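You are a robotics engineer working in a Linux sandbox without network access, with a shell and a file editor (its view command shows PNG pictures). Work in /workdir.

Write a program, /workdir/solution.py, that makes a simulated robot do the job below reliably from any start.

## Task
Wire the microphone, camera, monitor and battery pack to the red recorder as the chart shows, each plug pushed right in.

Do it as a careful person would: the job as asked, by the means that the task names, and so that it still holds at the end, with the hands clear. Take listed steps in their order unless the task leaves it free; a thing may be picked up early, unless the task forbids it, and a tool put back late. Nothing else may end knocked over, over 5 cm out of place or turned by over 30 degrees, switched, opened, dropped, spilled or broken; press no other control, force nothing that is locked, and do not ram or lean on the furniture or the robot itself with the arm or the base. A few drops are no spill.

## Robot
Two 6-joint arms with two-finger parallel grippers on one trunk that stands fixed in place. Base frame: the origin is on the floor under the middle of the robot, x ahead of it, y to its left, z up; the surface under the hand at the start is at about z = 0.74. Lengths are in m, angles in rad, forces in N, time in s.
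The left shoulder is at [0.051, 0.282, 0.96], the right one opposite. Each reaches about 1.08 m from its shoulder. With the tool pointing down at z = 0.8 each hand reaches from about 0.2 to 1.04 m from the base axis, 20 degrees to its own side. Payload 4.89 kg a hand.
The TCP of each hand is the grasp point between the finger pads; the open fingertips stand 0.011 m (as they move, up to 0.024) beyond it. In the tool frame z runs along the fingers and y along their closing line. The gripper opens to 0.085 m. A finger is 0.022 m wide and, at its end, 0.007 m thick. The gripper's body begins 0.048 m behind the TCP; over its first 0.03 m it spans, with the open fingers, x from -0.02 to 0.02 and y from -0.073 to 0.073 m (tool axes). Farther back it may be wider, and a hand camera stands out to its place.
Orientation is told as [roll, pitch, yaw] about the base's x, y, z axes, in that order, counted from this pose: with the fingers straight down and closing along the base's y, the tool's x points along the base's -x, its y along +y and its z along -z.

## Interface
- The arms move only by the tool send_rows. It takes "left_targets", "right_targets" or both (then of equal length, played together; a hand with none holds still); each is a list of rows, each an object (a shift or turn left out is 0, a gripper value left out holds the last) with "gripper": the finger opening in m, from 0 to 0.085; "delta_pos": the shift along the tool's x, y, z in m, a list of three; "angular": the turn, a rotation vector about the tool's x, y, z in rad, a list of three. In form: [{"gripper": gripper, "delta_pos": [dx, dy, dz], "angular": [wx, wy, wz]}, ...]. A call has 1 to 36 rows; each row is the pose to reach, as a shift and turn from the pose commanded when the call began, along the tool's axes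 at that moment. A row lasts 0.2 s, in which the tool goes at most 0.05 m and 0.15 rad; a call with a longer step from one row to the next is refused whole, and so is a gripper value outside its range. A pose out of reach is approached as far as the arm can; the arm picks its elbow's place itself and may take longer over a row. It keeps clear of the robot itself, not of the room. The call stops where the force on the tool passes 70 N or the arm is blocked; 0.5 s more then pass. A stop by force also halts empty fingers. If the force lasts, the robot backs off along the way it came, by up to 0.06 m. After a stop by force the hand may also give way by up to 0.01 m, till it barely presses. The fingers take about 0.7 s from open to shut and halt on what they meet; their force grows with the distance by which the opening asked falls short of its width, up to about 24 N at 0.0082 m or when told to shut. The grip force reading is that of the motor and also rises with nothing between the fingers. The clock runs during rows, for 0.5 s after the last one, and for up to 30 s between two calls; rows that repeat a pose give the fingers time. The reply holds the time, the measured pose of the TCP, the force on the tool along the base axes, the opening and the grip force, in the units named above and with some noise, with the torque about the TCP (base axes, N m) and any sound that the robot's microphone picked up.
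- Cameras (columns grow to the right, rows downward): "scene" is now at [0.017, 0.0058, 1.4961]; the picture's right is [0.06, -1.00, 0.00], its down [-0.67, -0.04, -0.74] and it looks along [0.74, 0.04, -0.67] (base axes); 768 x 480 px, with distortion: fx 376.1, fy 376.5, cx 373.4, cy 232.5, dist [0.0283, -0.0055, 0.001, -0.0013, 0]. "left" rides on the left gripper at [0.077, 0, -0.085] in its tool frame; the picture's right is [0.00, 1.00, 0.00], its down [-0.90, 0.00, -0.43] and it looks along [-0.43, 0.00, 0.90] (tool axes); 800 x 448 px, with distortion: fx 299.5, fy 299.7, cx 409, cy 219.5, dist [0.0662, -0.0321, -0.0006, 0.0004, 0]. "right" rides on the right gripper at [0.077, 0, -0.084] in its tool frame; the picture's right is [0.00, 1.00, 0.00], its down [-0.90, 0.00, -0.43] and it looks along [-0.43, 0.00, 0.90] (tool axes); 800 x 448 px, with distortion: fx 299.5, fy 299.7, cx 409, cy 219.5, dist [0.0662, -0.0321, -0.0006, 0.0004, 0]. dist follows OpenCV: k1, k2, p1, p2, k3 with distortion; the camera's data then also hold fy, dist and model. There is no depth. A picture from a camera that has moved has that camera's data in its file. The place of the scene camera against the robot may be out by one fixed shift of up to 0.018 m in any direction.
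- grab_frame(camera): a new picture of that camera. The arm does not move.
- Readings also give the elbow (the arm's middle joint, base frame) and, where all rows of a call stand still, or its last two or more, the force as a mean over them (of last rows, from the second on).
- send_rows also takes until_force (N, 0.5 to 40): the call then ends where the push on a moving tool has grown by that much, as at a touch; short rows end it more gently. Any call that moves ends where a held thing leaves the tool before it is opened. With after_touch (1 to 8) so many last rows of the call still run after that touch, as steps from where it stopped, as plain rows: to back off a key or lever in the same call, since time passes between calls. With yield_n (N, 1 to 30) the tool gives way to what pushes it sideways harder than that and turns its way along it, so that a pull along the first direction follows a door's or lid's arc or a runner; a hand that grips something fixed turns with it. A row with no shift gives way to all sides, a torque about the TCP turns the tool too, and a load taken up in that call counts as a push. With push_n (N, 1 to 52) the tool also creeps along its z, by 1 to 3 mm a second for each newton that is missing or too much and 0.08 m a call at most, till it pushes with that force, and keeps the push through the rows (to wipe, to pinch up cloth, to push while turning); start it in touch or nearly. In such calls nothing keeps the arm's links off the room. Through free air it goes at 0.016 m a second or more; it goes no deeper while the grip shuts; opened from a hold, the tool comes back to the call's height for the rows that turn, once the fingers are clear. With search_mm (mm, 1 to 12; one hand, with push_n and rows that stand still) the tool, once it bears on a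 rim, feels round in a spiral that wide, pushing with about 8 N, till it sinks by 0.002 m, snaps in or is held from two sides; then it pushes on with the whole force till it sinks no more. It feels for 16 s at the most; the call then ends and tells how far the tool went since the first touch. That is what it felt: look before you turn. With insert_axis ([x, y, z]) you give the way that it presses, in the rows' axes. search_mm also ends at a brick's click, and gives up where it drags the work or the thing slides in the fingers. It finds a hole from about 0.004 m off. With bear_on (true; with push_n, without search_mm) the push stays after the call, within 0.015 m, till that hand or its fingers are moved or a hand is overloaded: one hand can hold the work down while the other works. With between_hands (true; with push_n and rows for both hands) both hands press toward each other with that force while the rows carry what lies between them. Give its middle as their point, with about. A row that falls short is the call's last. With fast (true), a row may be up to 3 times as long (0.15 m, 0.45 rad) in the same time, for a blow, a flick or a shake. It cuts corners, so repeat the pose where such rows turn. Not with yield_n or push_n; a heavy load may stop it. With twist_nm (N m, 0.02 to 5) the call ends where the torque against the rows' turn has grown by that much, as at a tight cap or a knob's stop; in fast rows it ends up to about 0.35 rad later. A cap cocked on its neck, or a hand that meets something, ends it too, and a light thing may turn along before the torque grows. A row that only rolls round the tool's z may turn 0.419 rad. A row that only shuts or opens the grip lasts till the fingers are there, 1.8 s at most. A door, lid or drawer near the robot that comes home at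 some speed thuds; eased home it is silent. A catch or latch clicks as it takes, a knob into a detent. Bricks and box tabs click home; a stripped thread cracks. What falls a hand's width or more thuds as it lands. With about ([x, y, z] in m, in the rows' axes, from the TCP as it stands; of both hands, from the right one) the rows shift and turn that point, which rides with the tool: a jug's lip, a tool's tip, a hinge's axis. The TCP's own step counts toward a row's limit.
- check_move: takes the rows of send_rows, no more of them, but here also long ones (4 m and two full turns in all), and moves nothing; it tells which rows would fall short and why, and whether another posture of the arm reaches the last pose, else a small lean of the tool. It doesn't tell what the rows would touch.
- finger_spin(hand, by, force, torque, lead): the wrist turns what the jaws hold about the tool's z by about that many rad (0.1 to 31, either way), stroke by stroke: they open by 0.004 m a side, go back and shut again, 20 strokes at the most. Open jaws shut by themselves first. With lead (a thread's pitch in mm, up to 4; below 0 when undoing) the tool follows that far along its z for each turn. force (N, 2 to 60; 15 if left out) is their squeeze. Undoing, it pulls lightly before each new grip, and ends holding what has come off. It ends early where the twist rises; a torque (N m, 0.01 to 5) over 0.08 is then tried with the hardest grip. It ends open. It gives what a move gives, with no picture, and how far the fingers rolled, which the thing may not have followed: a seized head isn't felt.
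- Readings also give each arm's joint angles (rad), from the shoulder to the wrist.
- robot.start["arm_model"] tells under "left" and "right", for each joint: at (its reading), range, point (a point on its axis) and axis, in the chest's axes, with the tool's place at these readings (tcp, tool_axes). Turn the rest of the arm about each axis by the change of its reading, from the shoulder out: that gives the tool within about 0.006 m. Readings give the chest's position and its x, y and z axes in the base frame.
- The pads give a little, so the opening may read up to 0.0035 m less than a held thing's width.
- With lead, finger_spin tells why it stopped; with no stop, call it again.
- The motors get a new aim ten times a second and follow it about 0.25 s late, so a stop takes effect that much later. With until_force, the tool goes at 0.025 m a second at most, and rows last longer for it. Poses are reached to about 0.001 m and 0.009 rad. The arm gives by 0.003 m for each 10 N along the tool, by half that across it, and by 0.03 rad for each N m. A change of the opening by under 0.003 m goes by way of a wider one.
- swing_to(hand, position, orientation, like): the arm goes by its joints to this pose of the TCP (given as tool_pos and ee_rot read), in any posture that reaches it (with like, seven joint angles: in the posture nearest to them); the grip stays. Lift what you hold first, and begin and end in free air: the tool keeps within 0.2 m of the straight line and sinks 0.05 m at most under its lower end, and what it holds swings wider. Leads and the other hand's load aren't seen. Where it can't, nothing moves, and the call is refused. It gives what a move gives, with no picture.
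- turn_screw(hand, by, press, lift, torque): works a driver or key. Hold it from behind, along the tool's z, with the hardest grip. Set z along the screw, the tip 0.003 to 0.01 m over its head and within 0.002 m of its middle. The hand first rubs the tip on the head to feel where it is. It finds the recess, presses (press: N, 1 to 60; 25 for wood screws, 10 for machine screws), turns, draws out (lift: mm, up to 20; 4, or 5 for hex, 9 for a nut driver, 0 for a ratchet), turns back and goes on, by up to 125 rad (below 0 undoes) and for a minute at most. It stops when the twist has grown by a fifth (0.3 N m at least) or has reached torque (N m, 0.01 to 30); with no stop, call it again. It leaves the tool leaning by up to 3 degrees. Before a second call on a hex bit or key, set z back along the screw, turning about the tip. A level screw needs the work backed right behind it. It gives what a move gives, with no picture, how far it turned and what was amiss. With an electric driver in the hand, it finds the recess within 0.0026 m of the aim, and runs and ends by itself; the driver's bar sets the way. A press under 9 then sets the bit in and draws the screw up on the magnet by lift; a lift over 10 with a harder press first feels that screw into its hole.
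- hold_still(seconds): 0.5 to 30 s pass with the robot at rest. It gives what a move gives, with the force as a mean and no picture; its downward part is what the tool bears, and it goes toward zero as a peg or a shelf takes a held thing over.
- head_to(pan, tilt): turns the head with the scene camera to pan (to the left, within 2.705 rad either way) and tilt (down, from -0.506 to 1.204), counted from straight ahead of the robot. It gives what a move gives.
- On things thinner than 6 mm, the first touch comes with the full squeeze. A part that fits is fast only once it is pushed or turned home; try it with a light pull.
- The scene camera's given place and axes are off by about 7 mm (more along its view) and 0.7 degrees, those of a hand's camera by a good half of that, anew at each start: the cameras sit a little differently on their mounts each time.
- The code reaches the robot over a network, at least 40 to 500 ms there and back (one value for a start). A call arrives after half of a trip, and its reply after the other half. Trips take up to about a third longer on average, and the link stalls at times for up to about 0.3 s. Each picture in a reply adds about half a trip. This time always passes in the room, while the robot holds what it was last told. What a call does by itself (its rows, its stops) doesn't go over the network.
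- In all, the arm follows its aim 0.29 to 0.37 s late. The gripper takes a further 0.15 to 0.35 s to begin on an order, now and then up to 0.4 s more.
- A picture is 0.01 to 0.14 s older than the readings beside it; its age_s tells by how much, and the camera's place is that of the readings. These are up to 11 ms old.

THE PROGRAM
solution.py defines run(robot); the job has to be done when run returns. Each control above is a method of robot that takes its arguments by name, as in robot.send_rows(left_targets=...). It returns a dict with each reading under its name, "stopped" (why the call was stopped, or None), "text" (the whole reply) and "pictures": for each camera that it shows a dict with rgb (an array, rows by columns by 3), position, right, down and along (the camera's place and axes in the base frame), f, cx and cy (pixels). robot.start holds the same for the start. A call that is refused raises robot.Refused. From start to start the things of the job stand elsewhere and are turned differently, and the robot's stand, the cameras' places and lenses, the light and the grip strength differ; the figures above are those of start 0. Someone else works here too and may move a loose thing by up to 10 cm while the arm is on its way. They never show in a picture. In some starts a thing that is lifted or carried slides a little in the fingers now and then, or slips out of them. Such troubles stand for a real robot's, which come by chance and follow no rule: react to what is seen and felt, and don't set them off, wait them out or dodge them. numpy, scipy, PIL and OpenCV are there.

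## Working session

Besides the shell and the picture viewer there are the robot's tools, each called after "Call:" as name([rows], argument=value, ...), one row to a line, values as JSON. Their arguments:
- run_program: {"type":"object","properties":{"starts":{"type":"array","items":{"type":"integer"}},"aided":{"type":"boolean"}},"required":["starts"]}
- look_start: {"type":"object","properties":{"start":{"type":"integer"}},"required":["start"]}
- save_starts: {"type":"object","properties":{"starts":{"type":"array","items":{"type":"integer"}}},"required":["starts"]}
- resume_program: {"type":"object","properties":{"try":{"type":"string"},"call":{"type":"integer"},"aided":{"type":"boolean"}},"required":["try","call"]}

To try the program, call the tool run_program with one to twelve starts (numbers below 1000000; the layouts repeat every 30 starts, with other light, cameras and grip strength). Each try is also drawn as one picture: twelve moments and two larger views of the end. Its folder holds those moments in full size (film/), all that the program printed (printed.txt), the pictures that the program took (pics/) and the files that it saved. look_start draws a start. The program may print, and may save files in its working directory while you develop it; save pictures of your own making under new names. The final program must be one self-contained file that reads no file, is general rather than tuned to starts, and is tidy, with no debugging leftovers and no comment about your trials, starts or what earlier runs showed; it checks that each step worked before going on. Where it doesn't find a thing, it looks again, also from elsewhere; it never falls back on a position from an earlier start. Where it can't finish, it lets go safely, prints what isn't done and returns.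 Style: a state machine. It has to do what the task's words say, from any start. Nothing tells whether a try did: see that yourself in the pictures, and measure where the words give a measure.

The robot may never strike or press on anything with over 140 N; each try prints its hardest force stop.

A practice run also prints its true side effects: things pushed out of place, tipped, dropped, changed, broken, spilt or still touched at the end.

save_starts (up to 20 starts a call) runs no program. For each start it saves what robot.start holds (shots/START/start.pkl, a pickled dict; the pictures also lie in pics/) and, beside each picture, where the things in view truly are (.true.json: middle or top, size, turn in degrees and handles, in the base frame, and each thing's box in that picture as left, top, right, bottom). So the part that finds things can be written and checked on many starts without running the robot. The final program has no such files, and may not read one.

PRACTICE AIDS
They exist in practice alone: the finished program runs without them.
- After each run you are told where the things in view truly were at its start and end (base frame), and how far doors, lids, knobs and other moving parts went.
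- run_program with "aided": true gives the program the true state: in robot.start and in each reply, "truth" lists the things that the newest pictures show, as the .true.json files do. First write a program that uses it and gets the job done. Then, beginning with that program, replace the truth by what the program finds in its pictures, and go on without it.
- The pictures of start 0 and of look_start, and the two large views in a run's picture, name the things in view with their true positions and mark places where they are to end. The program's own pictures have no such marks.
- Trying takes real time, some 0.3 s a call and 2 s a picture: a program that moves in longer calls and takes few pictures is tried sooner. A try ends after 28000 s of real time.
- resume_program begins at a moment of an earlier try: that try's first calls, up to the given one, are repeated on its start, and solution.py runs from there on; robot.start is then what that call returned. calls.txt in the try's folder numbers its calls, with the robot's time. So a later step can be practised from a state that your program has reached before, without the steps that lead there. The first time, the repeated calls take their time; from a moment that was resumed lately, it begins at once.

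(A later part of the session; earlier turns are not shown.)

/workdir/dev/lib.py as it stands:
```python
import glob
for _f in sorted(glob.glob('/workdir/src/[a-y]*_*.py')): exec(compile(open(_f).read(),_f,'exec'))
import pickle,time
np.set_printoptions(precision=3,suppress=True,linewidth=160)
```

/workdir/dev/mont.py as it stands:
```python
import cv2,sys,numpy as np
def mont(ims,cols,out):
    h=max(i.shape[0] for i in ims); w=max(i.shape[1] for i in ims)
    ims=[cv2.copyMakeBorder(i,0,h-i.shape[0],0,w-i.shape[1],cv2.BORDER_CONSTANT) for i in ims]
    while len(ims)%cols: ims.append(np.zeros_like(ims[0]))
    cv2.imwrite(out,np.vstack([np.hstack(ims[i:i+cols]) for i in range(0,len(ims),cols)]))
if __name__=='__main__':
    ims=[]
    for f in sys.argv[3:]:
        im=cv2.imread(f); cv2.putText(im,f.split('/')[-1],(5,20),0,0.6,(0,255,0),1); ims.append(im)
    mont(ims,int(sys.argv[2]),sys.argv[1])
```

```bash
cd /workdir; cat src/e2_room.py src/e3_leads.py; cat src/e1_devices.py
```

```text
# ------------------------------------------------------- the chart and the room

def find_chart(views, features, recorder):
    """The middle of the chart's foot, from the print on its leaning face."""
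    offset = features - recorder.p
    x, y, z = features[(offset[:, 2] > 0.04) & (offset[:, 0] > 0.15)
                       & (np.abs(offset[:, 1]) < 0.26)].T
    if len(x) < 30:
        raise Trouble("the chart was not seen")
    foot = x - (z - TABLE) * np.tan(CHART_LEAN)
    middle, slope = least_squares(lambda c: c[0] + c[1] * y - foot, [np.median(foot), 0],
                                  loss="cauchy", f_scale=0.002).x
    chart = on_table(middle, 0, -np.pi / 2 - np.arctan(slope))
    # Its light edges give its place sideways.
    strip = chart_panel(chart) @ Pose(np.array([-0.4, 0.02, 0]), np.eye(3))
    steps, weights = 0, 1e-3
    for view in views:
        laid, weight = view.on_plane(tint(view.rgb, "white") / 2, strip, 0.001, (800, 60))
        weight = np.minimum(weight[:, 6:], weight[:, :-6])
        steps += np.sum(weight * np.tanh(laid[:, 6:] - laid[:, :-6]), 0)
        weights += weight.sum(0)
    steps, width = steps / weights, round(1000 * CHART_WIDTH)
    edge = 0.001 * np.argmax(gaussian_filter(steps[:-width] - steps[width:], 2)) - 0.397
    return chart.shifted(chart.R[:, 0] * (edge + CHART_WIDTH / 2))


@dataclass
class Room:
    """Where the solid things stand."""
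    chart: Pose
    devices: dict

    def solids(self):
        """Boxes by name; the walls and the neighbouring work are placed by the chart."""
        bench = on_table(*self.chart.p[:2], 0)
        boxes = {name: device_boxes(name, pose) for name, pose in self.devices.items()}
        boxes["plate"] = [box(self.devices["camera"], *CAMERA_PLATE)]
        boxes["chart"] = chart_boxes(self.chart)
        boxes["walls"] = [box(bench, (0.19, -1, -1), (1, 1, 1)), box(bench, (-1, -1, -1), (1, -0.565, 1))]
        boxes["neighbours"] = [box(bench, (-0.05, 0.46, 0), (1, 1, 0.27)),
                               box(bench, (-0.36, 0.46, 0), (1, 1, 0.04))]
        boxes["table"] = [box(bench, (-0.37, -1, -0.1), (1, 1, 0))]
        return boxes

    def boxes(self):
        """All that stands above the table."""
        return [solid for name, solids in self.solids().items() if name != "table" for solid in solids]

    def mouth(self, socket):
        """The middle of a socket's opening, with the device's axes."""
        return self.devices[socket.device] @ Pose(
            np.array([socket.u, socket.v, FACE[socket.device]]), np.eye(3))

    def seated(self, socket, spin=0.0):
        """The pose of a plug that is pushed right into a socket, turned about its own axis."""
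        mouth = self.mouth(socket)
        R = frame(-UP, mouth.R[:, 0]) @ turn(UP, spin)
        return Pose(np.broadcast_to(mouth.p + BODY / 2 * UP, R.shape[:-1]), R)


# ------------------------------------------------------------ finding the leads

# Things against which a lead of a colour cannot be told apart.
CAMOUFLAGE = {"red": ("recorder", "chart", "neighbours"), "blue": ("battery", "chart", "neighbours"),
              "yellow": ("chart", "neighbours"), "white": ("plate", "chart", "neighbours")}
VOXEL = 0.003
TINT_UNIT = 400   # tints are stored as whole numbers
PLUG_FIT = {"red": 0.47, "blue": 0.45, "yellow": 0.45, "white": 0.52}


def ray_lengths(origin, rays, solids):
    """How far each ray goes before it meets one of the boxes."""
    lengths = np.full(rays.shape[:-1], 9.0)
    for pose, half in solids:
        start, inverse = pose.local(origin), 1 / (rays @ pose.R + 1e-9)
        middle, spread = -start * inverse, half * np.abs(inverse)
        enter, leave = (middle - spread).max(-1), (middle + spread).min(-1)
        lengths = np.where((enter < leave) & (enter > 0), np.minimum(lengths, enter), lengths)
    return lengths


def surround(rgb, view, rays):
    """The white tint that is left where all light things as narrow as a plug are taken away."""
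    depth = (view.camera.p[2] - TABLE) / np.maximum(-rays[..., 2], 0.1) * (rays @ view.camera.R[:, 2])
    width = cv2.resize(np.float32(0.02 * view.K[0, 0] / np.maximum(depth, 0.05)), view.size)
    brightest = blur(np.maximum.reduce(cv2.split(rgb)), 1.0)
    brightest = around = cv2.morphologyEx(brightest, cv2.MORPH_CLOSE, np.ones((7, 7)))
    for least, size in ((0, 13), (13, 19), (19, 27), (27, 39), (39, 55)):
        opened = cv2.morphologyEx(brightest, cv2.MORPH_OPEN, np.ones((size, size)))
        around = np.where(width > least, opened, around)
    return tint(cv2.merge([around] * 3), "white")


class Sight:
    """What one view tells about the leads, given where the solid things stand."""

    def __init__(self, view, room):
        def enlarged(image):
            return cv2.resize(cv2.erode(np.float32(image), np.ones((2, 2))), view.size,
                              interpolation=cv2.INTER_NEAREST)

        self.view, rgb, rays = view, view.rgb, view.rays(4)
        lengths = {name: ray_lengths(view.camera.p, rays, solids)
                   for name, solids in room.solids().items()}
        free = np.minimum.reduce(list(lengths.values()))
        self.depth = enlarged(free * (rays @ view.camera.R[:, 2]) + 0.01) * view.clear
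        self.tints, votes = {}, []
        for colour in LEADS:
            backdrop = np.minimum.reduce([lengths[name] for name in CAMOUFLAGE[colour]])
            plain = view.clear * enlarged((backdrop > free) | (free == 9))
            share = tint(rgb, colour)
            self.tints[colour] = np.int16(TINT_UNIT * np.maximum(share, 0))
            if colour == "white":
                share -= surround(rgb, view, rays)
            votes.append(np.uint8(plain * (1 + 20 * ramp(share, 0.3, 1.1))))
        # One layer a colour: 0 where the view cannot tell, else from 1 (no) to 21 (yes).
        self.votes = cv2.merge(votes)

    def sample(self, colour, points):
        """A colour's tint at points in space, and whether the view can tell it there."""
        pixels, depth = self.view.project(points)
        pixels = np.float32(pixels).reshape(-1, points.shape[-2], 2)
        values = cv2.remap(self.tints[colour], pixels, None, cv2.INTER_LINEAR) / TINT_UNIT
        votes = cv2.remap(self.votes, pixels, None, cv2.INTER_NEAREST)[..., list(LEADS).index(colour)]
        free = cv2.remap(self.depth, pixels, None, cv2.INTER_NEAREST) * (votes > 0)
        return values.reshape(depth.shape), (depth > 0.03) & (depth < free.reshape(depth.shape))


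def find_cables(sights, room):
    """For each colour, the places (x, y, z, agreement) where the views agree on a lead."""
    corner, shape, places = room.chart.p + [-0.47, -0.54, 0.002], (200, 335), []
    for layer in range(85):
        plane = Pose(corner + layer * VOXEL * UP, np.eye(3))
        votes, voters = np.zeros((2, *shape[::-1], len(LEADS)), np.uint8)
        for sight in sights:
            homography = sight.view.homography(plane, VOXEL)
            vote, _ = lay(sight.votes, homography, shape, cv2.INTER_NEAREST)
            free, depth = lay(sight.depth, homography, shape, cv2.INTER_NEAREST)
            vote = cv2.copyTo(vote, np.uint8((depth > 0.03) & (depth < free)))
            votes += vote
            voters += vote > 0
        agreement = (votes - voters) / np.float32(20) / np.maximum(voters, 3)
        j, i, colour = np.nonzero(agreement > 0.5)
        places.append(np.column_stack([plane.p + VOXEL * np.column_stack([i, j, 0 * i]),
                                       agreement[j, i, colour], colour]))
    places = np.concatenate(places)
    places = places[Obstacles(room.boxes()).clearance(places[:, None, :3], 0, table=False) > 0.002]
    return {colour: places[places[:, 4] == k, :4] for k, colour in enumerate(LEADS)}


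def run_lengths(places):
    """For each place, how far the unbroken run of places stretches that it belongs to."""
    cells, cell_of = np.unique(np.round(places[:, :3] / 0.006), axis=0, return_inverse=True)
    tree = cKDTree(cells)
    count, run_of = connected_components(tree.sparse_distance_matrix(tree, 2.1))
    lengths = [0.006 * np.linalg.norm(np.ptp(cells[run_of == run], axis=0)) for run in range(count)]
    return np.array(lengths)[run_of[cell_of]]


def outline(kind, plugs, eye):
    """Points on the outlines of plugs as seen from an eye, outward directions, and lengths."""
    view = unit((plugs.inverse() @ Pose(eye, np.eye(3))).p)[:, None, :]
    rounding = 0.004
    body = np.array([THICK / 2 - rounding, kind.width / 2 - rounding, BODY / 2])
    steps = {0: (-1, 1), 1: (-1, 0, 1) if kind.flat else (-1, 1), 2: (-0.84, -0.42, 0, 0.42, 0.84)}
    edges = [(axis, side, step, 1) for axis in range(3) for side in (-1, 1) for step in steps[axis]]
    edges += [(2, side, step, 0) for side in (-1, 1) for step in (-1.25, -1.55, -1.85)]
    axis, side, step, on_body = np.array(edges).T[..., None]
    along = np.eye(3)[np.int32(axis[:, 0])]
    normal = side * np.cross(view, along)
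    share = np.linalg.norm(normal, axis=-1, keepdims=True) + 1e-9
    normal = normal / share
    points = along * step * body + (1 - along) * np.tanh(30 * normal) * body * on_body
    points += normal * [1, 1, 0] * np.where(on_body, rounding, 0.003)
    turned = np.swapaxes(plugs.R, 1, 2)
    return plugs.p[:, None] + points @ turned, normal @ turned, share[..., 0]


def outline_fit(sights, colour, plugs, reach):
    """How well the plugs' outlines show in the views (0 to 1), and in how many views."""
    total = weights = views = 0
    for sight in sights:
        points, normals, lengths = outline(LEADS[colour], plugs, sight.view.camera.p)
        inner, inner_seen = sight.sample(colour, points - reach * normals)
        outer, outer_seen = sight.sample(colour, points + reach * normals)
        seen = lengths * inner_seen * outer_seen / lengths.sum(1, keepdims=True)
        nearness = 1 / np.linalg.norm(plugs.p - sight.view.camera.p, axis=1)
        total = total + nearness * np.sum(seen * np.tanh(inner - outer), 1)
        weights = weights + nearness * (0.7 * seen.sum(1) + 0.3 * (seen.sum(1) > 0))
        views = views + seen.sum(1)
    return total / (weights + 1), views


def lowest_point(kind, plugs):
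    return plugs.p[..., 2] - np.abs(plugs.R[..., 2, :]) @ [THICK / 2, kind.width / 2, BODY / 2]


def improve(score, poses, spread, sizes):
    """The best pose near the given ones, by drawing ever closer round the best so far.

    The spread is in the poses' own axes: three shifts and three turns.
    """
    rng = np.random.default_rng(0)
    for size in sizes:
        best = poses[np.argsort(-score(poses, size))[:8]]
        steps = size * np.array(spread) * rng.standard_normal((160, 6)) * (rng.random((160, 6)) < 0.6)
        steps = Pose(steps[:, :3], Rotation.from_rotvec(steps[:, 3:]).as_matrix())
        poses = stack([best, best[np.arange(160) % len(best.p)] @ steps])
    return poses[np.argmax(score(poses, size))]


def settle_plug(sights, colour, place):
    """Fit a loose plug near a place to the views; it most likely lies flat on the table."""
    kind = LEADS[colour]

    def score(plugs, size):
        height = lowest_point(kind, plugs) - TABLE
        tilt = np.hypot(plugs.R[:, 2, 2], plugs.R[:, 2, 1] * plugs.R[:, 2, 0])
        doubt = np.tanh(tilt / 0.15) + np.tanh(np.maximum(height, 0) / 0.003)
        return (outline_fit(sights, colour, plugs, 0.0012 + 0.002 * size)[0]
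                - (0.08 if colour == "white" else 0.03) * doubt + 30 * np.minimum(height, 0))

    yaw, pitch, roll, slide = combinations(np.radians(range(0, 360, 15)), (-1, -0.5, 0, 0.5, 1),
                                           (0, np.pi / 2)[:1 + kind.flat], (-0.003, 0.003))
    R = turn(UP, yaw) @ turn(LEFT, pitch) @ frame(AHEAD, UP) @ turn(UP, roll)
    raised = Pose(place + slide[:, None] * R[..., 2], R)
    lying = raised[pitch == 0]
    lying = lying.shifted(np.outer(TABLE - lowest_point(kind, lying), UP))
    spread = (0.003, 0.003, 0.003, 0.15, 0.15, 0.3 * kind.flat)
    rough = improve(score, stack([raised, lying]), spread, (1, 0.8, 0.6, 0.5))
    slide, flip = combinations(np.arange(-0.012, 0.0121, 0.002), (0, np.pi))
    either_way = rough @ Pose(np.outer(slide, UP), turn(AHEAD, flip))
    plug = improve(score, either_way, spread, np.geomspace(0.6, 0.1, 9))
    height = lowest_point(kind, plug) - TABLE
    return plug.shifted(-height * UP) if height < 0.0035 else plug


def find_plugs(sights, colour, places, wanted):
    """The loose plugs of a lead: where it is thickest, and the views show a plug's outline."""
    tree, found = cKDTree(places[:, :3]), []
    # A plug most likely lies low; a white patch with no cable to it may be anything.
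    doubt = 0.08 * ramp(places[:, 2] - TABLE, 0.02, 0.07)
    if colour == "white":
        doubt = 2 * doubt + 0.15 * ramp(-run_lengths(places), -0.11, -0.05)
    bulk = np.array([np.sum(places[near, 3] ** 3)
                     for near in tree.query_ball_point(places[:, :3], 0.0095)])
    bulk = bulk * (1 - 3 * doubt) * (places[:, 2] < TABLE + 0.13)
    for _ in range(6 * wanted + 2):
        if sum(margin > 0.1 for margin, _ in found) >= wanted or bulk.max(initial=0) < 5:
            break
        place, its_doubt = places[np.argmax(bulk), :3], doubt[np.argmax(bulk)]
        near = [sight for sight in sights if sight.sample(colour, place[None])[1][0]]
        plug = settle_plug(near, colour, place)
        (fit,), (count,) = outline_fit(near, colour, stack([plug]), 0.0018)
        margin = fit - PLUG_FIT[colour] - its_doubt - 0.05 * max(2.5 - count, 0)
        rivals = [other for other in found if np.linalg.norm(other[1].p - plug.p) < 0.013]
        if margin > max((other[0] for other in rivals), default=0):
            found = [other for other in found if not any(other is rival for rival in rivals)]
            found.append((margin, plug))
        if margin > 0.1:
            bulk[tree.query_ball_point(plug.p, 0.022)] = 0
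        bulk[tree.query_ball_point(place, 0.016)] = 0
    return [plug for _, plug in sorted(found, key=lambda other: -other[0])[:wanted]]


def confirm_plug(sight, colour, plug):
    """A plug's pose, corrected by a close view, or None if it is not there."""
    sideways, best = unit(np.cross(UP, plug.R[:, 2]) + 1e-6 * LEFT), plug
    for size in (1, 0.5, 0.2):
        shift, slide, yaw = size * combinations(*(np.linspace(-x, x, 7) for x in (0.005, 0.006, 0.12)))
        plugs = Pose(best.p + np.outer(shift, sideways) + np.outer(slide, plug.R[:, 2]),
                     turn(UP, yaw) @ best.R)
        fits = outline_fit([sight], colour, plugs, 0.001 + 0.002 * size)[0]
        best = plugs[np.argmax(fits - 20 * np.abs(plug.local(plugs.p)[:, 2]))]
    (fit,), (seen,) = outline_fit([sight], colour, stack([best]), 0.0018)
    if seen < 0.7:
        return plug
    return best if fit > 0.45 else None


def trace_cable(places, plug):
    """Poses along the cable behind a plug, with z toward the plug."""
    line = list(plug.points([(0, 0, -0.015), (0, 0, -0.03)]))
    for _ in range(6):
        near = places[distance(places, line[-1] + 0.016 * unit(line[-1] - line[-2])) < 0.011]
        if not len(near):
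            break
        x, y, z = near.mean(0)
        line.append(np.array([x, y, z if z > TABLE + 0.01 else TABLE + CABLE / 2]))
    return [Pose(here, frame(before - after, UP)) for before, here, after in zip(line[1:], line[2:], line[3:])]


# ---------------------------------------------------------- finding the devices

# Each face as patches (u0, u1, v0, v1 in mm, shade): first its outline, then its
# labels and other marks.  The sockets are added from the wiring.
PATCHES = {
    "recorder": [(-100, 100, -52, 52, 0), (-44, 44, 16, 41, -0.8), (-39, 40, 25, 32, 0.3),
                 (-78, -60, -9, -2, 0.7), (-40, -5, -8.5, -2.5, 0.7), (8, 39, -8.5, -2.5, 0.7),
                 (52, 87, -8.5, -2.5, 0.7)],
    "camera": [(-45, 44.5, -11, 52, 0), (5, 23, 28.5, 35.5, 0.9), (-35, -25, 32, 42, 0.3)],
    "battery": [(-40, 40, -52, 52, 0), (-9, 9, -7, 0, 0.7), (-20, 20, 26, 34, 0.7)],
    "microphone": [(-42, 42, -55, 55, 0), (-9, 9, -17, -10, 0.9)],
    "monitor": [(-62, 62, -55, 25, 0), (-5, 5, -17, -9, 0.9)],
}
PAINT = {"recorder": "red", "battery": "blue"}
DEVICE_FIT = 0.18
SURE_FIT = {"recorder": 0.42, "camera": 0.45, "battery": 0.48, "microphone": 0.7, "monitor": 0.7}


def face_features(logs, pitch):
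    """Small light and dark marks, and the direction of edges, in layers of log colour."""
    grey = sum(logs) / len(logs)
    sharp = max(0.0008 / pitch, 0.5)
    marks = np.tanh((blur(grey, sharp) - blur(grey, 0.005 / pitch)) / 0.2)
    xx = yy = xy = 0
    for layer in logs:
        gx, gy = (cv2.Sobel(blur(layer, sharp), -1, *d, scale=0.001 / pitch / 8)
                  for d in ((1, 0), (0, 1)))
        xx, yy, xy = xx + gx * gx, yy + gy * gy, xy + gx * gy
    strength = xx + yy + len(logs) * 0.04 ** 2
    return [marks, (xx - yy) / strength, 2 * xy / strength]


def face_drawing(name, pitch, cells):
    """A device's face on a grid round its middle, and how far inside it each cell lies."""
    patches = list(PATCHES[name])
    for socket in SOCKETS:
        if socket.device == name:
            u, v = 1000 * socket.u, 1000 * socket.v
            a, b = {"red": (1.7, 1.7), "white": (2.7, 2.7)}.get(socket.colour, (2.3, 6.8))
            patches += [(u - a - 1.5, u + a + 1.5, v - b - 1.5, v + b + 1.5, 0.4),
                        (u - a, u + a, v - b, v + b, -0.8)]
    v, u = 1000 * pitch * (np.indices((2 * cells + 1,) * 2) - cells)
    depths = [np.min([u - u0, u1 - u, v - v0, v1 - v], 0) for u0, u1, v0, v1, _ in patches]
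    shade = np.full(u.shape, 0.7)
    for depth, patch in zip(depths, patches):
        shade += (patch[-1] - shade) * ramp(depth, -600 * pitch, 600 * pitch)
    return np.float32(np.dstack([shade, depths[0]]))


def face_pattern(drawing, angle, pitch):
    """The features and the paint that a face shows when it is turned by an angle."""
    size = drawing.shape[:2]
    matrix = cv2.getRotationMatrix2D((size[0] // 2,) * 2, -np.degrees(angle), 1)
    shade, depth = cv2.split(cv2.warpAffine(drawing, matrix, size, flags=cv2.INTER_CUBIC,
                                            borderMode=cv2.BORDER_REPLICATE))
    marks, *edges = face_features([shade], pitch)
    pattern = np.float32([2 * marks * ramp(depth, 6, 10), *edges, 0.1 * (depth > 0)])
    return pattern / np.sum(pattern ** 2)


def match_device(views, name, guess, reach, turns, pitch):
    """The best pose within a reach (u, v) of a guess, and how well it fits, from 0 to about 1."""
    cells = int((np.abs(PATCHES[name][0]).max() * 0.00115 + 0.025) / pitch)
    steps = np.int32(np.array(reach) / pitch)
    shape = [fft.next_fast_len(int(2 * (n + cells) + 1), real=True) for n in steps]
    plane = guess @ Pose(np.r_[-pitch * (steps + cells), FACE[name]], np.eye(3))
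    total, weights = 0, 1e-3
    for view in views:
        laid, weight = view.on_plane(view.rgb, plane, pitch, shape)
        weight = cv2.erode(weight, np.ones((int(0.004 / pitch) * 2 + 1,) * 2))
        if weight.any():
            paint = (ramp(tint(laid, PAINT[name]), 0.3, 1.2) if name in PAINT
                     else ramp(-laid[..., 1], -110, -70))
            features = np.float32([*face_features(cv2.split(np.log(laid + 8)), pitch), paint])
            total, weights = total + weight * features, weights + weight
    if not np.ndim(total):
        return guess, 0.0
    seen, drawing, scores = fft.rfft2(total / weights), face_drawing(name, pitch, cells), []
    for angle in turns:
        pattern = fft.rfft2(face_pattern(drawing, angle, pitch), shape[::-1])
        match = fft.irfft2(np.sum(seen * pattern.conj(), 0), shape[::-1])
        scores.append(match[:2 * steps[1] + 1, :2 * steps[0] + 1])
    k, j, i = peak(np.array(scores))
    step = Pose(np.r_[pitch * ([i, j] - steps), 0], turn(UP, np.interp(k, range(len(turns)), turns)))
    return guess @ step, float(np.max(scores))


def peak(scores):
    """Where an array is highest, to a fraction of a cell."""
    best = np.array(np.unravel_index(np.argmax(scores), scores.shape))
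    place = best.astype(float)
    for axis, step in enumerate(np.eye(scores.ndim, dtype=int)):
        if 0 < best[axis] < scores.shape[axis] - 1:
            a, b, c = (scores[tuple(best + k * step)] for k in (-1, 0, 1))
            place[axis] += (c - a) / (2 * (2 * b - a - c) + 1e-12)
    return place


def find_device(views, name, guess, reach):
    """A device's pose and its fit: at a guess if it fits well there, else anywhere within a reach (u, v)."""
    def settle(pose):
        return match_device(views, name, pose, (0.005, 0.005), np.linspace(-0.06, 0.06, 9), 0.0006)

    pose, fit = settle(guess)
    if fit > SURE_FIT[name] and distance(pose.p, guess.p) < 0.004 and angle_between(pose.R, guess.R) < 0.045:
        return pose, fit
    return settle(match_device(views, name, guess, reach, np.linspace(-0.9, 0.9, 37), 0.002)[0])


def locate(views, name, guess, reach):
    pose, fit = find_device(views, name, guess, reach)
    if fit < DEVICE_FIT:
        raise Trouble(f"the {name} was not found")
    return pose
```

```bash
cd /workdir; cat src/g3_snags.py; cat dev/cl.py dev/rp.py; ls; ls runs 2>/dev/null | tail -5
```

```text
# ------------------------------------------------------ leads that are caught

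# Ways for a held plug: ahead and outward from the middle of the chart's foot, height over
# the table, and the plug's heading in degrees from outward round toward the robot.
ROUND_CORNER = [(-0.012, 0.25, 0.002, 20), (-0.026, 0.236, 0.010, 50), (-0.034, 0.218, 0.016, 80),
                (-0.036, 0.198, 0.018, 105)]
ALONG_FOOT = [(-0.015, 0.25, 0, 25), (-0.032, 0.225, 0, 70), (-0.034, 0.195, 0, 105), (-0.032, 0.16, 0, 125),
              (-0.03, 0.12, 0.01, 135), (-0.03, 0.06, 0.01, 135), (-0.03, 0.18, 0.004, 45)]
LED_ROUND = 0.135   # how far out the lead enters the chart after its plug has gone along the foot
LEANS, ROLLS = np.radians(range(-60, 61, 10)), np.radians(range(-165, 166, 15))
CLASP = 0.04        # the opening of fingers that carry a device between them


@dataclass
class Snag:
    """A lead that is caught under a device, or in the chart; the dicts go by the hand on each side."""
    colour: str
    thing: str
    ends: dict             # the plug
    entries: dict = None   # how far out from the chart's middle the lead goes in
    free: dict = None      # the length of the lead from the plug to there

    @property
    def both_ends(self):
        return min(self.entries.values()) > CHART_WIDTH / 2 - 0.045

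    @property
    def hand(self):
        """The hand that is to peel the lead out of the chart."""
        return "left" if self.both_ends else max(self.entries, key=self.entries.get)

    def peeling(self, chart):
        """A way that keeps the lead square to the chart's foot, and the length that is free at its end."""
        hand, plug = self.hand, self.ends[self.hand]
        entry, far_entry = self.entries[hand], LED_ROUND if self.both_ends else self.entries[OTHER[hand]]
        u, ahead, height = chart.local(plug.p)
        x, y, _ = plug.R[:, 2] @ chart.R
        heading = np.degrees(np.arctan2(SIDE[hand] * -x, -y))
        way = [(min(ahead, -0.025), -SIDE[hand] * u, height + 0.015, 90 - heading)]
        if entry > CHART_WIDTH / 2 - 0.02 and ahead > -0.03:
            way = ROUND_CORNER
        lengths = np.arange(self.free[hand] + 0.015, LEADS[self.colour].length + 0.02, 0.022)
        angles = np.interp(lengths, (0.05, 0.4), (108, 83))
        heights = np.minimum(0.42 * lengths, 0.095)
        reach = np.sqrt(lengths ** 2 - heights ** 2)
        outs = entry + self.free[hand] - lengths + reach * np.cos(np.radians(angles))
        line = np.column_stack([0.005 - reach * np.sin(np.radians(angles)), np.maximum(outs, -0.11), heights, angles])
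        return np.vstack([way, line]), self.free[hand] + entry + far_entry


def ends_of(plugs):
    return dict(zip(HANDS, sorted(plugs, key=lambda plug: -plug.p[1])))


def depth_under(name, poses, places):
    """How far the deepest of some places lies inside a device's footprint; below 0 if outside."""
    _, half_u, _, half_v, _ = SOLIDS[name][0]
    u, v, _ = np.moveaxis(poses.inverse().points(places), -1, 0)
    return np.minimum(half_u - np.abs(u), half_v - np.abs(v)).max(-1)


def device_snags(scene):
    """Leads that lie straight, and yet across a device's footprint."""
    for colour, plugs in scene.loose.items():
        if len(plugs) == 2 and distance(plugs[0].p, plugs[1].p) > LEADS[colour].length + 0.02:
            for name, pose in scene.room.devices.items():
                if depth_under(name, pose, np.linspace(plugs[0].p, plugs[1].p, 100)) > 0.012:
                    yield Snag(colour, name, ends_of(plugs))


def along_foot(sights, chart, colour):
    """Places on the table close before the chart where a lead's colour is seen."""
    strip, shape = chart @ Pose(np.array([-CHART_WIDTH / 2, -0.02, 0.002]), np.eye(3)), (420, 24)
    tints, weights = 0, 1e-3
    for sight in sights:
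        laid, weight = sight.view.on_plane(sight.tints[colour] / TINT_UNIT, strip, 0.001, shape)
        free, depth = lay(sight.depth, sight.view.homography(strip, 0.001), shape, cv2.INTER_NEAREST)
        tints, weights = tints + laid * weight * (depth < free), weights + weight * (depth < free)
    j, i = np.nonzero(tints / weights > 0.6)
    return strip.points(0.001 * np.column_stack([i, j, 0 * i]))


def chart_snags(scene, sights):
    """Leads that can be followed from both plugs to the chart, and no further."""
    chart, half = scene.room.chart, CHART_WIDTH / 2
    for colour, plugs in scene.loose.items():
        if len(plugs) < 2:
            continue
        ends = ends_of(plugs)
        seen = np.vstack([scene.cables[colour], along_foot(sights, chart, colour)])
        _, ahead, height = chart.local(seen).T
        seen = seen[(ahead < -0.08) | (height < 0.012)]   # the views agree on much that is not there
        places = np.vstack([[ends[hand].p for hand in HANDS], 0.004 * np.unique(np.round(seen / 0.004), axis=0)])
        tree = cKDTree(places)
        lengths = dijkstra(tree.sparse_distance_matrix(tree, 0.022), indices=[0, 1])
        last = np.argmax(np.nan_to_num(lengths, posinf=0), 1)
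        u, ahead, _ = chart.local(places[last]).T
        outs = u * [-1, 1]
        if np.isinf(lengths[0, 1]) and ahead.min() > -0.015 and outs.max() < half + 0.05 and outs.sum() > 0.02:
            entries = np.minimum(outs, half)
            free = lengths[[0, 1], last] + outs - entries
            yield Snag(colour, "chart", ends, dict(zip(HANDS, entries)), dict(zip(HANDS, free)))


def way_points(chart, hand, way):
    """Places and headings along a way, in the base frame and at short steps."""
    way = np.array(way, float)
    steps = np.maximum(distance(way[1:, :3], way[:-1, :3]) / 0.035, np.abs(np.diff(way[:, 3])) / 32)
    legs = [np.linspace(a, b, int(count) + 2)[1:] for a, b, count in zip(way, way[1:], steps)]
    ahead, out, height, heading = np.vstack([way[0], *legs]).T
    heading = np.radians(heading)
    return (chart.points(np.column_stack([-SIDE[hand] * out, ahead, height + 0.002])),
            np.column_stack([-SIDE[hand] * np.cos(heading), -np.sin(heading), 0 * heading]) @ chart.R.T)


def turning_cost(angles):
    return 2 * angles ** 2 + 6 * angles ** 4


class Haul:
    """Every lean and wrist roll that a hand may have while its fingertips follow a way."""

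    def __init__(self, hand, chart, way, obstacles):
        self.hand, self.angles = hand, combinations(LEANS, LEANS, ROLLS).T
        self.places, headings = way_points(chart, hand, way)
        self.stages, fingers = [], leaning_direction(self.angles[:, :2])
        for place, heading in zip(self.places, headings):
            poses = from_coordinates(hand, np.column_stack([place - FINGERTIP * fingers, self.angles]))
            poses = poses.shifted(np.outer(fingertip_drop(poses.R, THICK), UP))
            centres, radii, room = arm_balls(hand, poses, body_balls(THICK))
            cost = nearness(obstacles.clearance(centres, radii) - 0.008, 0.006) + nearness(room - 0.004, 0.002)
            self.stages.append((poses, cost, heading, place[2] - TABLE))

    def plan(self, move):
        """The cost of taking a held plug along the way, and the best tool poses for it."""
        values, later = [], np.zeros((len(LEANS), len(LEANS), len(ROLLS)))
        for poses, cost, heading, height in reversed(self.stages):
            plug = poses.R @ move.grasp.held.R
            slope, twist = np.abs(plug[:, 2, 2]), 1 - plug[:, 2] @ move.plug.R[2]
            # Close to the chart little cable is free to bend, so that the heading counts most there.
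            cost = cost + (12 if height < 0.03 else 2) * (1 - plug[..., 2] @ heading) + twist
            cost += 300 * np.maximum(0.028 * slope - 0.004 - height, 0)
            later = cost.reshape(later.shape) + later
            values.insert(0, later.ravel())
            for axis, angles in enumerate((LEANS, LEANS, ROLLS)):
                turns = turning_cost(np.subtract.outer(angles, angles))
                later = np.moveaxis((np.moveaxis(later, axis, -1)[..., None, :] + turns).min(-1), -1, axis)
        angles, totals, path = to_coordinates(self.hand, move.grasp.tool)[3:], [], []
        for value, (poses, *_) in zip(values, self.stages):
            value = value + turning_cost(self.angles - angles).sum(1)
            angles = self.angles[np.argmin(value)]
            totals.append(value.min())
            path.append(poses[np.argmin(value)])
        return totals[0], path


def plan_hold(hand, chart, obstacles):
    """A pose for the shut fingers low on the chart's face, leaning away from the other hand."""
    across, lean, bearing, roll = combinations(np.arange(0, 0.115, 0.014), np.radians(range(25, 61, 5)),
                                               np.radians(range(-10, 71, 10)), np.arange(4) * np.pi / 2)
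    places = chart_panel(chart).points(np.column_stack([-SIDE[hand] * across, 0 * across + 0.045, 0 * across]))
    z = leaning_direction(np.column_stack([np.cos(bearing), -SIDE[hand] * np.sin(bearing)]) * lean[:, None])
    poses = Pose(places - FINGERTIP * z, frame(z, -AHEAD) @ turn(UP, roll))
    cost = 20 * np.abs(across - 0.06) + z[:, 2] + 2 * np.abs(z[:, 1] + 0.4 * SIDE[hand])
    cost += pose_cost(hand, poses, body_balls(0), obstacles)
    cost += HOPELESS * (arm_balls(hand, poses.shifted(0.015 * z), body_balls(0))[2] < 0.003)
    if cost.min() > HOPELESS:
        raise Trouble(f"the {hand} hand finds no place to hold the chart")
    return poses[np.argmin(cost)]


def spot_before_chart(move, chart, obstacles):
    """Where to lay a freed plug: well out, so that its lead lies straight along the chart's foot."""
    out, ahead = combinations(np.arange(0.22, 0.33, 0.01), (-0.012, -0.018, -0.024, -0.03))
    spots = chart @ Pose(np.column_stack([-SIDE[move.hand] * out, ahead, 0 * out + THICK / 2]),
                         frame(-SIDE[move.hand] * AHEAD, UP))
    cost = 40 * np.abs(out - abs(chart.local(move.plug.p)[0]) - 0.02) + 40 * np.abs(ahead + 0.018)
    cost += pose_cost(move.hand, laying(move.grasp, move.plug, spots), body_balls(0.022), obstacles)
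    cost += nearness(obstacles.clearance(spots.points([(0, 0, 0), (0, 0, 0.02)]), 0.016, table=False), 0.003)
    return spots.shifted(0)[np.argmin(cost)]


def clear_place(scene, snag):
    """A pose, little shifted and turned, at which a device stands clear of all leads."""
    du, dv, yaw = combinations(np.arange(-0.02, 0.021, 0.005), np.arange(-0.046, 0.047, 0.002),
                               np.radians(range(-24, 25, 3)))
    poses = scene.room.devices[snag.thing] @ Pose(np.column_stack([du, dv, 0 * du]), turn(UP, yaw))
    places = [np.linspace(*(plug.p for plug in plugs), 60) for plugs in scene.loose.values() if len(plugs) == 2]
    for name, pose in scene.room.devices.items():
        if name != snag.thing:
            u0, u1, v0, v1, _ = SOLIDS[name][0]
            corners = pose.points([(u0 - 0.02, v0, 0), (u1 + 0.02, v0, 0), (u1 + 0.02, v1, 0), (u0 - 0.02, v1, 0)])
            places += list(np.linspace(corners, np.roll(corners, 1, 0), 10))
    gap = -depth_under(snag.thing, poses, np.vstack(places))
    cost = nearness(gap - 0.011, 0.004) + (np.hypot(du, dv) / 0.042) ** 8 + (yaw / 0.4) ** 4
    return poses[np.argmin(cost)]


def plan_clasp(hand, scene, name, places, other_arm):
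    """A tool pose in a device's axes, with both fingertips on its end, that suits some places of it."""
    _, half_u, _, _, top = SOLIDS[name][0]
    lean, tilt, flip = combinations(np.radians(range(20, 61, 5)), np.radians(range(-30, 31, 10)), (0, np.pi))
    R = turn(AHEAD, tilt) @ turn(LEFT, -SIDE[hand] * lean) @ turn(UP, flip) @ FINGERS_DOWN
    edge = np.array([-SIDE[hand] * half_u, 0, top - 0.007]) - np.outer(np.abs(R[:, 2, 1]), UP) * CLASP / 2
    tool = Pose(edge - 0.011 * R[..., 0] * np.sign(SIDE[hand] * R[:, :1, 0]) - FINGERTIP * R[..., 2], R)
    cost = 3 * np.abs(lean - 0.6) + 4 * np.abs(tilt)
    for place in places:
        room = Room(scene.room.chart, {**scene.room.devices, name: place})
        obstacles = replace(scene, room=room).obstacles(other_arm)
        beside = place @ tool.shifted(-0.004 * SIDE[hand] * AHEAD)
        cost += pose_cost(hand, beside, body_balls(CLASP), obstacles)
        cost += nearness(obstacles.clearance(beside.points(finger_balls(CLASP)[:, :3]), 0.004), 0.002)
    if cost.min() > HOPELESS:
        raise Trouble(f"the {hand} hand cannot get at the {name}")
    return tool[np.argmin(cost)]
# cable clouds, top and front: RUN:START:N ...
exec(open('dev/lib.py').read()); exec(open('dev/rp.py').read())
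COL=dict(red=(0,0,255),blue=(255,120,0),yellow=(0,255,255),white=(255,255,255))
def draw(sc,label,extra=()):
    im=np.zeros((400,500,3),np.uint8); c=sc.room.chart.p
    top=lambda p:np.int32(np.stack([250-520*(p[...,1]-c[1]),20-520*(p[...,0]-c[0])],-1)); fr=lambda p:np.int32(np.stack([250-520*(p[...,1]-c[1]),390-520*(p[...,2]-TABLE)],-1))
    for n,P in sc.room.devices.items():
        for u0,u1,v0,v1,t in SOLIDS[n]:
            cv2.polylines(im,[top(P.points([(u0,v0,0),(u1,v0,0),(u1,v1,0),(u0,v1,0)]))],True,(90,90,90)); cv2.polylines(im,[fr(P.points([(u0,v0,0),(u1,v0,0),(u1,v0,t),(u0,v0,t)]))],True,(90,90,90))
    cv2.polylines(im,[top(sc.room.chart.points([(-.21,0,0),(.21,0,0)]))],False,(90,90,90))
    for col,B in COL.items():
        for f in (top,fr):
            q=f(sc.cables[col]); q=q[(q>=0).all(1)&(q[:,0]<500)&(q[:,1]<400)]; im[q[:,1],q[:,0]]=B
            for e in sc.ends(col): cv2.circle(im,tuple(f(e).tolist()),4,B)
    for pts in extra:
        for f in (top,fr): cv2.polylines(im,[f(pts)],False,(0,255,0))
    return txt(im,label)
if __name__=='__main__':
    ims=[]
    for arg in sys.argv[1:]:
        r,s,*ns=arg.split(':')
        for n in ns:
            f=glob.glob(f'runs/{int(r):03d}_start{s}/{int(n):03d}_*.pkl')[0]; sc=_unplain(pickle.load(open(f,'rb'))['after'])['scene']
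            ims.append(draw(sc,f'{s} {f.split("/")[-1][:-4]}'))
    mont(ims,3,'view/a.png')
# after lib.py: replay of saved states
import glob,sys,re; sys.path.insert(0,'/workdir/dev')
from mont import mont
_ALL=[s for p in WIRING.values() for s in p]; RELIEF=0.01; _src=open('/workdir/dev/dbg.py').read(); exec(_src[_src.index('def _plain'):_src.index('class _Robot')])
class _R: pass
def load(f):
    d=pickle.load(open(f,'rb')); b,a=_unplain(d['before']),_unplain(d['after']); V=[]
    for cam,p,rd,tr in d['pics']:
        p=dict(p); p['rgb']=cv2.imdecode(p['rgb'],1); ro=_R(); ro.start=rd; A=Arms(ro); balls=[]
        for h in HANDS:
            c,rad,_=arm_balls(h,stack([A.pose(h)]),hand_balls(A.opening(h)) if h!=cam else np.zeros((0,4))); balls.append(np.column_stack([c[0],rad]))
        v=View(cam,p,A.pose(cam),A.opening(cam),np.concatenate(balls)); v.truth=tr or []; v.reading=rd
        V.append(v.calibrate(a['mounts'][cam]) if a['mounts'] else v)
    return b,a,V
def bgr(v,g=0.75): return np.ascontiguousarray((255*(v.raw/255.)**g).astype(np.uint8)[...,::-1])
def wire(img,v,plug,kind,col=(0,255,0),k=1,o=(0,0)):
    c=np.array(list(itertools.product((-1,1),repeat=3)))*[THICK/2,kind.width/2,BODY/2]
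    q=(v.project(plug.points(c))[0]+0.5-o)*k-0.5
    for i,j in itertools.combinations(range(8),2):
        if bin(i^j).count('1')==1: cv2.line(img,tuple(np.int32(q[i]*16)),tuple(np.int32(q[j]*16)),col,1,cv2.LINE_AA,4)
    t=(v.project(plug.points([(0,0,BODY/2),(0,0,BODY/2+kind.tip)]))[0]+0.5-o)*k-0.5
    cv2.line(img,tuple(np.int32(t[0]*16)),tuple(np.int32(t[1]*16)),col,1,cv2.LINE_AA,4)
def txt(img,s): cv2.putText(img,s,(3,13),0,0.42,(0,0,0),3); cv2.putText(img,s,(3,13),0,0.42,(255,255,255),1); return img
data
dev
pics
runs
shots
solution.py
src
src_025
start0
view
027_start131
027_start134
027_start137
027_start139
027_start144
```

```bash
cd /workdir; cat src/d_view.py | sed -n 1,110p; cat dev/sm2.sh dev/lg.sh dev/rv.py
```

```text
# --------------------------------------------------------------------- pictures

# Outline of one finger in tool axes: its distance from the middle, as a share of
# half the opening plus a constant, and its place along the tool.
FINGER_OUTLINE = np.array([(1, -0.0005, 0.026), (1, 0.0090, 0.026), (1, 0.0160, 0.012),
                           (1, 0.0200, -0.016), (0.7, 0.045, -0.030), (0, 0.085, -0.068),
                           (0, 0.0, -0.068), (0, 0.0, -0.048), (1, -0.0005, -0.030)])


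def blur(image, sigma):
    return cv2.GaussianBlur(image, (0, 0), sigma)


def ramp(value, low, high):
    return np.clip((value - low) / (high - low), 0, 1)


def tint(rgb, colour):
    """A measure that is higher on a thing of this colour than round it, by about 1."""
    r, g, b = cv2.split(rgb)
    if colour == "red":
        return (r - g - np.abs(g - b)) / (r + 25) / 0.27
    if colour == "blue":
        return (b - np.maximum(r, g)) / (b + 25) / 0.22
    if colour == "yellow":
        return (g - b - np.abs(r - g)) / (g + 60) / 0.22
    return np.log(np.minimum(np.minimum(r, g), b) + 10) / 0.1


def lay(image, homography, shape, interpolation):
    """An image's values on a grid, and each cell's depth before the camera."""
    a, b, c = np.float32(homography[2])
    i, j = (np.arange(n, dtype=np.float32) for n in shape)
    return (cv2.warpPerspective(image, homography, shape, flags=interpolation | cv2.WARP_INVERSE_MAP),
            a * i + (b * j + c)[:, None])


class View:
    """A hand camera's picture, undistorted, with the robot's own parts masked."""

    def __init__(self, hand, picture, tool, opening, arms):
        self.hand, self.tool, self.opening, self.arms = hand, tool, opening, arms
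        self.K = np.array([[picture["f"], 0, picture["cx"] - 0.5],
                           [0, picture["fy"], picture["cy"] - 0.5], [0, 0, 1]])
        self.size = picture["rgb"].shape[1::-1]
        maps = cv2.initUndistortRectifyMap(self.K, np.array(picture["dist"], float), None, self.K,
                                           self.size, cv2.CV_32FC1)
        self.raw = cv2.remap(np.asarray(picture["rgb"], np.uint8), *maps, cv2.INTER_CUBIC)
        self.inside = ((np.minimum(*maps) > 2) & (maps[0] < self.size[0] - 3)
                       & (maps[1] < self.size[1] - 3))
        axes = np.column_stack([picture["right"], picture["down"], picture["along"]])
        self.nominal = self.camera = Pose(np.array(picture["position"], float), axes)
        self.balance = np.ones(3)
        self.mask_robot()

    @property
    def rgb(self):
        return cv2.transform(np.float32(self.raw), np.diag(1 / self.balance))

    def calibrate(self, mount):
        self.camera, self.balance = mount.corrected(self), mount.balance
        self.mask_robot()
        return self

    def project(self, points):
        q = self.camera.local(points) @ self.K.T
        return q[..., :2] / np.maximum(q[..., 2:], 1e-3), q[..., 2]

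    def rays(self, step):
        """Unit directions through the middles of blocks of step by step pixels."""
        u, v = np.meshgrid(*(np.arange(0, n, step) + (step - 1) / 2 for n in self.size))
        return unit(np.dstack([u, v, np.ones_like(u)]) @ (self.camera.R @ np.linalg.inv(self.K)).T)

    def mask_robot(self):
        offsets, radii = self.arms[:, :3] - self.camera.p, self.arms[:, 3] + 0.006
        reach = np.sqrt(np.maximum(np.sum(offsets ** 2, 1) - radii ** 2, 1e-4))
        hit = (self.rays(8) @ offsets.T > reach).any(-1).astype(np.uint8)
        hit = cv2.resize(hit, self.size, interpolation=cv2.INTER_NEAREST)
        share, constant, z = FINGER_OUTLINE.T
        for side, x in itertools.product((-1, 1), (-0.011, 0, 0.011)):
            outline = np.column_stack([x + 0 * z, side * (share * self.opening / 2 + constant), z])
            cv2.fillPoly(hit, [np.int32(self.project(self.tool.points(outline))[0].round())], 1)
        self.clear = self.inside & (hit == 0)

    def table_colour(self):
        rays = self.rays(4)
        spots = self.camera.p + rays * (TABLE - self.camera.p[2]) / np.minimum(rays[..., 2:], -1e-3)
        near = np.linalg.norm(spots - [0.85, -0.03, TABLE], axis=-1) < 0.3
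        colours = self.raw[::4, ::4][near & self.clear[::4, ::4]].astype(float)
        colours = colours[(colours.min(1) > 0.6 * colours.max(1)) & (colours.max(1) < 250)]
        return colours[colours.sum(1) > np.median(colours.sum(1))]

    def homography(self, plane, pitch):
        """The matrix that takes a grid in a plane's x and y to pixels, times their depth."""
        return self.K @ self.camera.R.T @ np.column_stack([pitch * plane.R[:, :2],
                                                           plane.p - self.camera.p])

    def on_plane(self, image, plane, pitch, shape):
        """The image laid on a grid in a plane, and how well each cell is seen."""
        homography = self.homography(plane, pitch)
        laid, depth = lay(image, homography, shape, cv2.INTER_LINEAR)
        seen, _ = lay(np.float32(self.clear), homography, shape, cv2.INTER_LINEAR)
        height = max(plane.local(self.camera.p)[2], 1e-6)
        blurring = np.maximum(depth, 1e-3) ** 3 / height / (self.K[0, 0] * 0.001) ** 2
        return laid, np.float32((seen > 0.99) * (depth > 0.02) / (0.5 + blurring) ** 2)


# ------------------------------------------------------------------ calibration

@dataclass
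#!/bin/bash
# one line per move
for s in "${@:2}"; do echo "#### $s"; awk '/^   plan/{printf "\n[%d] %s %s %s %s ", n+1, substr($2,1,1), $3, ($4=="(\x27shift\x27,")?"SHIFT":$7, ""; for(i=1;i<=NF;i++) if($i=="cost"||$i=="pitch"||$i=="roll") printf "%s ", $(i+1); if($NF<0.007) printf "PINCH "} /took/{n=$7} /^TROUBLE/{printf "!%s ", substr($0,9,45)} /SNAP/{printf "snap "} /POP/{printf "POP@%s ",$1} /THUD/{printf "THUD@%s ",$1} /^== (lead_round|draw_out|clasp_device|press_again)/{printf "%s ",$2} /^== choose/{c=$4} /^== take /{printf "(%s ",$4}' runs/0$1_start$s/log.txt | sed 's/  */ /g; s/\(!no loose plug is seen within reach \)\+/!noplug /; s/\(!the recorder was not found \)\+/!norec /'; echo; done
#!/bin/bash
# lg.sh RUN START FROMCALL TOCALL
awk -v a=$3 -v b=$4 '$1+0>=a && $1 ~ /^[0-9]+$/ && $1+0<=b {p=1} $1 ~ /^[0-9]+$/ && $1+0>b {exit} p' runs/0$1_start$2/log.txt | grep -v -E 'took|^   (blue|yellow|white|red|plan|device)' | sed -E 's/stopped in row/STOP/; s/ \((left|right) hand\)//; s/the force on the tool changed.*//; s/it sank and bears.*/sank/; s/\.[0-9]([] ])/\1/g; s/ +/ /g; s/\[ /[/g; s/ \]/]/g; s/ t[0-9]+ / /; s/w0\.0/w/' | cut -c1-110
# raw pictures: RUN:START:FILE[.INDEX]
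exec(open('dev/lib.py').read()); exec(open('dev/rp.py').read())
ims=[]; k=float(__import__('os').environ.get('K',0.6))
for arg in sys.argv[1:]:
    r,s,*ns=arg.split(':')
    for n in ns:
        n,*idx=n.split('.'); f=glob.glob(f'runs/{int(r):03d}_start{s}/{int(n):03d}_*.pkl')[0]; b,a,V=load(f)
        for i in map(int,idx or [0]): ims.append(txt(cv2.resize(bgr(V[i],0.8),None,fx=k,fy=k,interpolation=cv2.INTER_AREA),f'{s} {f.split("/")[-1][:-4]} {i}'))
mont(ims,int(1500/(800*k)),'view/a.png')
```

```bash
cd /workdir; cp -r src src_027; python3 dev/cl.py 27:121:11 27:124:11 27:123:11:21:31 27:139:31; ls runs/027_start123 | tr '\n' ' '
```

```text
001_survey.pkl 002_choose.pkl 003_take.pkl 004_aim.pkl 005_let_go.pkl 006_look.pkl 007_choose.pkl 008_take.pkl 009_aim.pkl 010_let_go.pkl 011_look.pkl 012_choose.pkl 013_take.pkl 014_aim.pkl 015_let_go.pkl 016_look.pkl 017_choose.pkl 018_take.pkl 019_aim.pkl 020_let_go.pkl 021_look.pkl 022_choose.pkl 023_take.pkl 024_aim.pkl 025_let_go.pkl 026_look.pkl 027_choose.pkl 028_take.pkl 029_aim.pkl 030_recover.pkl 031_look.pkl 032_choose.pkl 033_take.pkl 034_aim.pkl 035_let_go.pkl 036_look.pkl 037_choose.pkl 038_take.pkl 039_recover.pkl 040_look.pkl 041_choose.pkl 042_take.pkl 043_let_go.pkl 044_look.pkl 045_choose.pkl 046_take.pkl 047_aim.pkl 048_let_go.pkl 049_look.pkl 050_choose.pkl 051_take.pkl 052_let_go.pkl 053_look.pkl 054_choose.pkl 055_take.pkl 056_aim.pkl 057_recover.pkl 058_look.pkl 059_choose.pkl 060_take.pkl 061_aim.pkl 062_let_go.pkl 063_look.pkl 064_choose.pkl calls.txt film.png log.txt printed.txt solution.py 
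```

View /workdir/view/a.png

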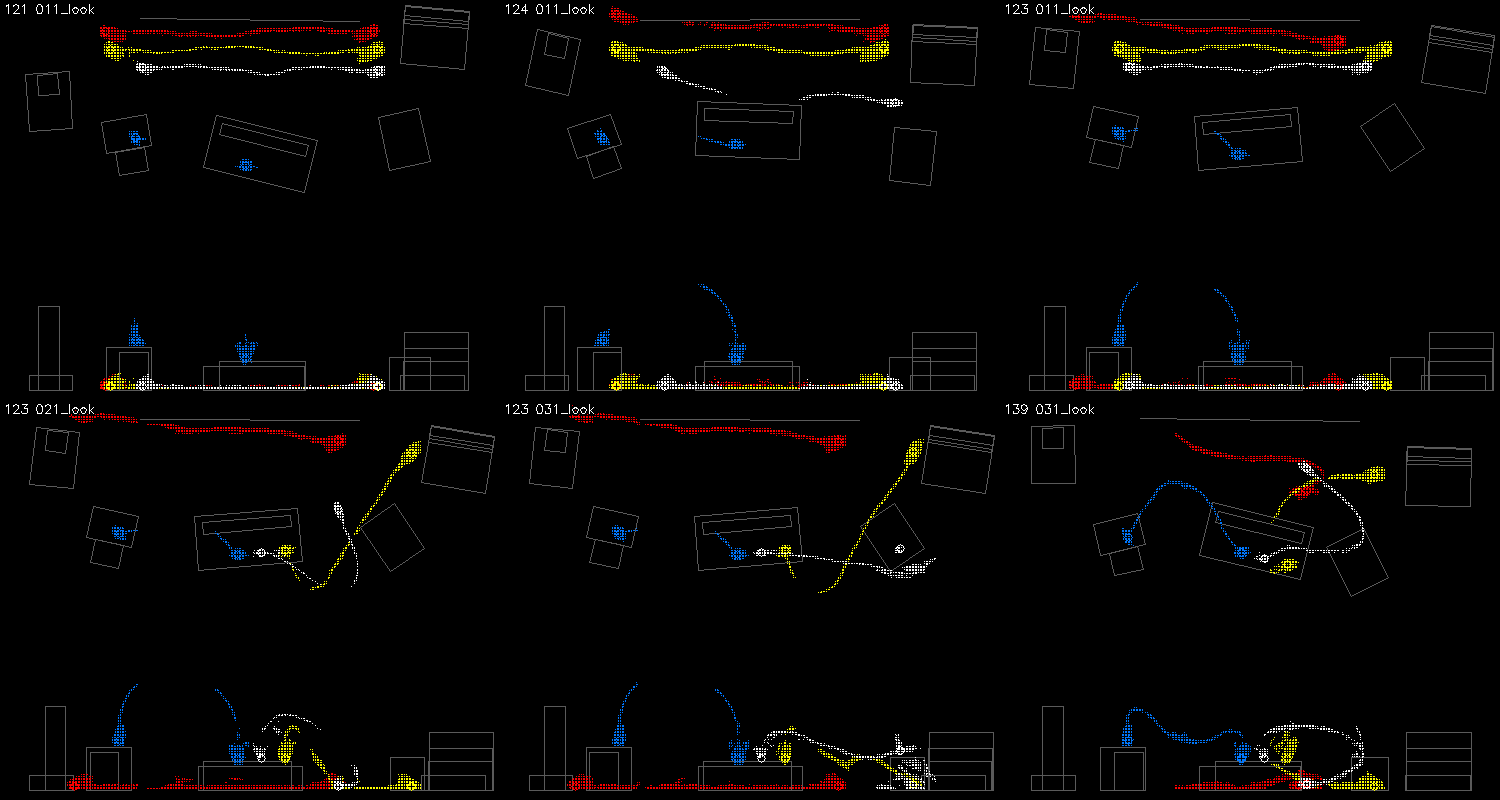

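```bash
cd /workdir; K=0.62 python3 dev/rv.py 27:121:11.0.1.2.3.4.5
```

```text
(no output)
```

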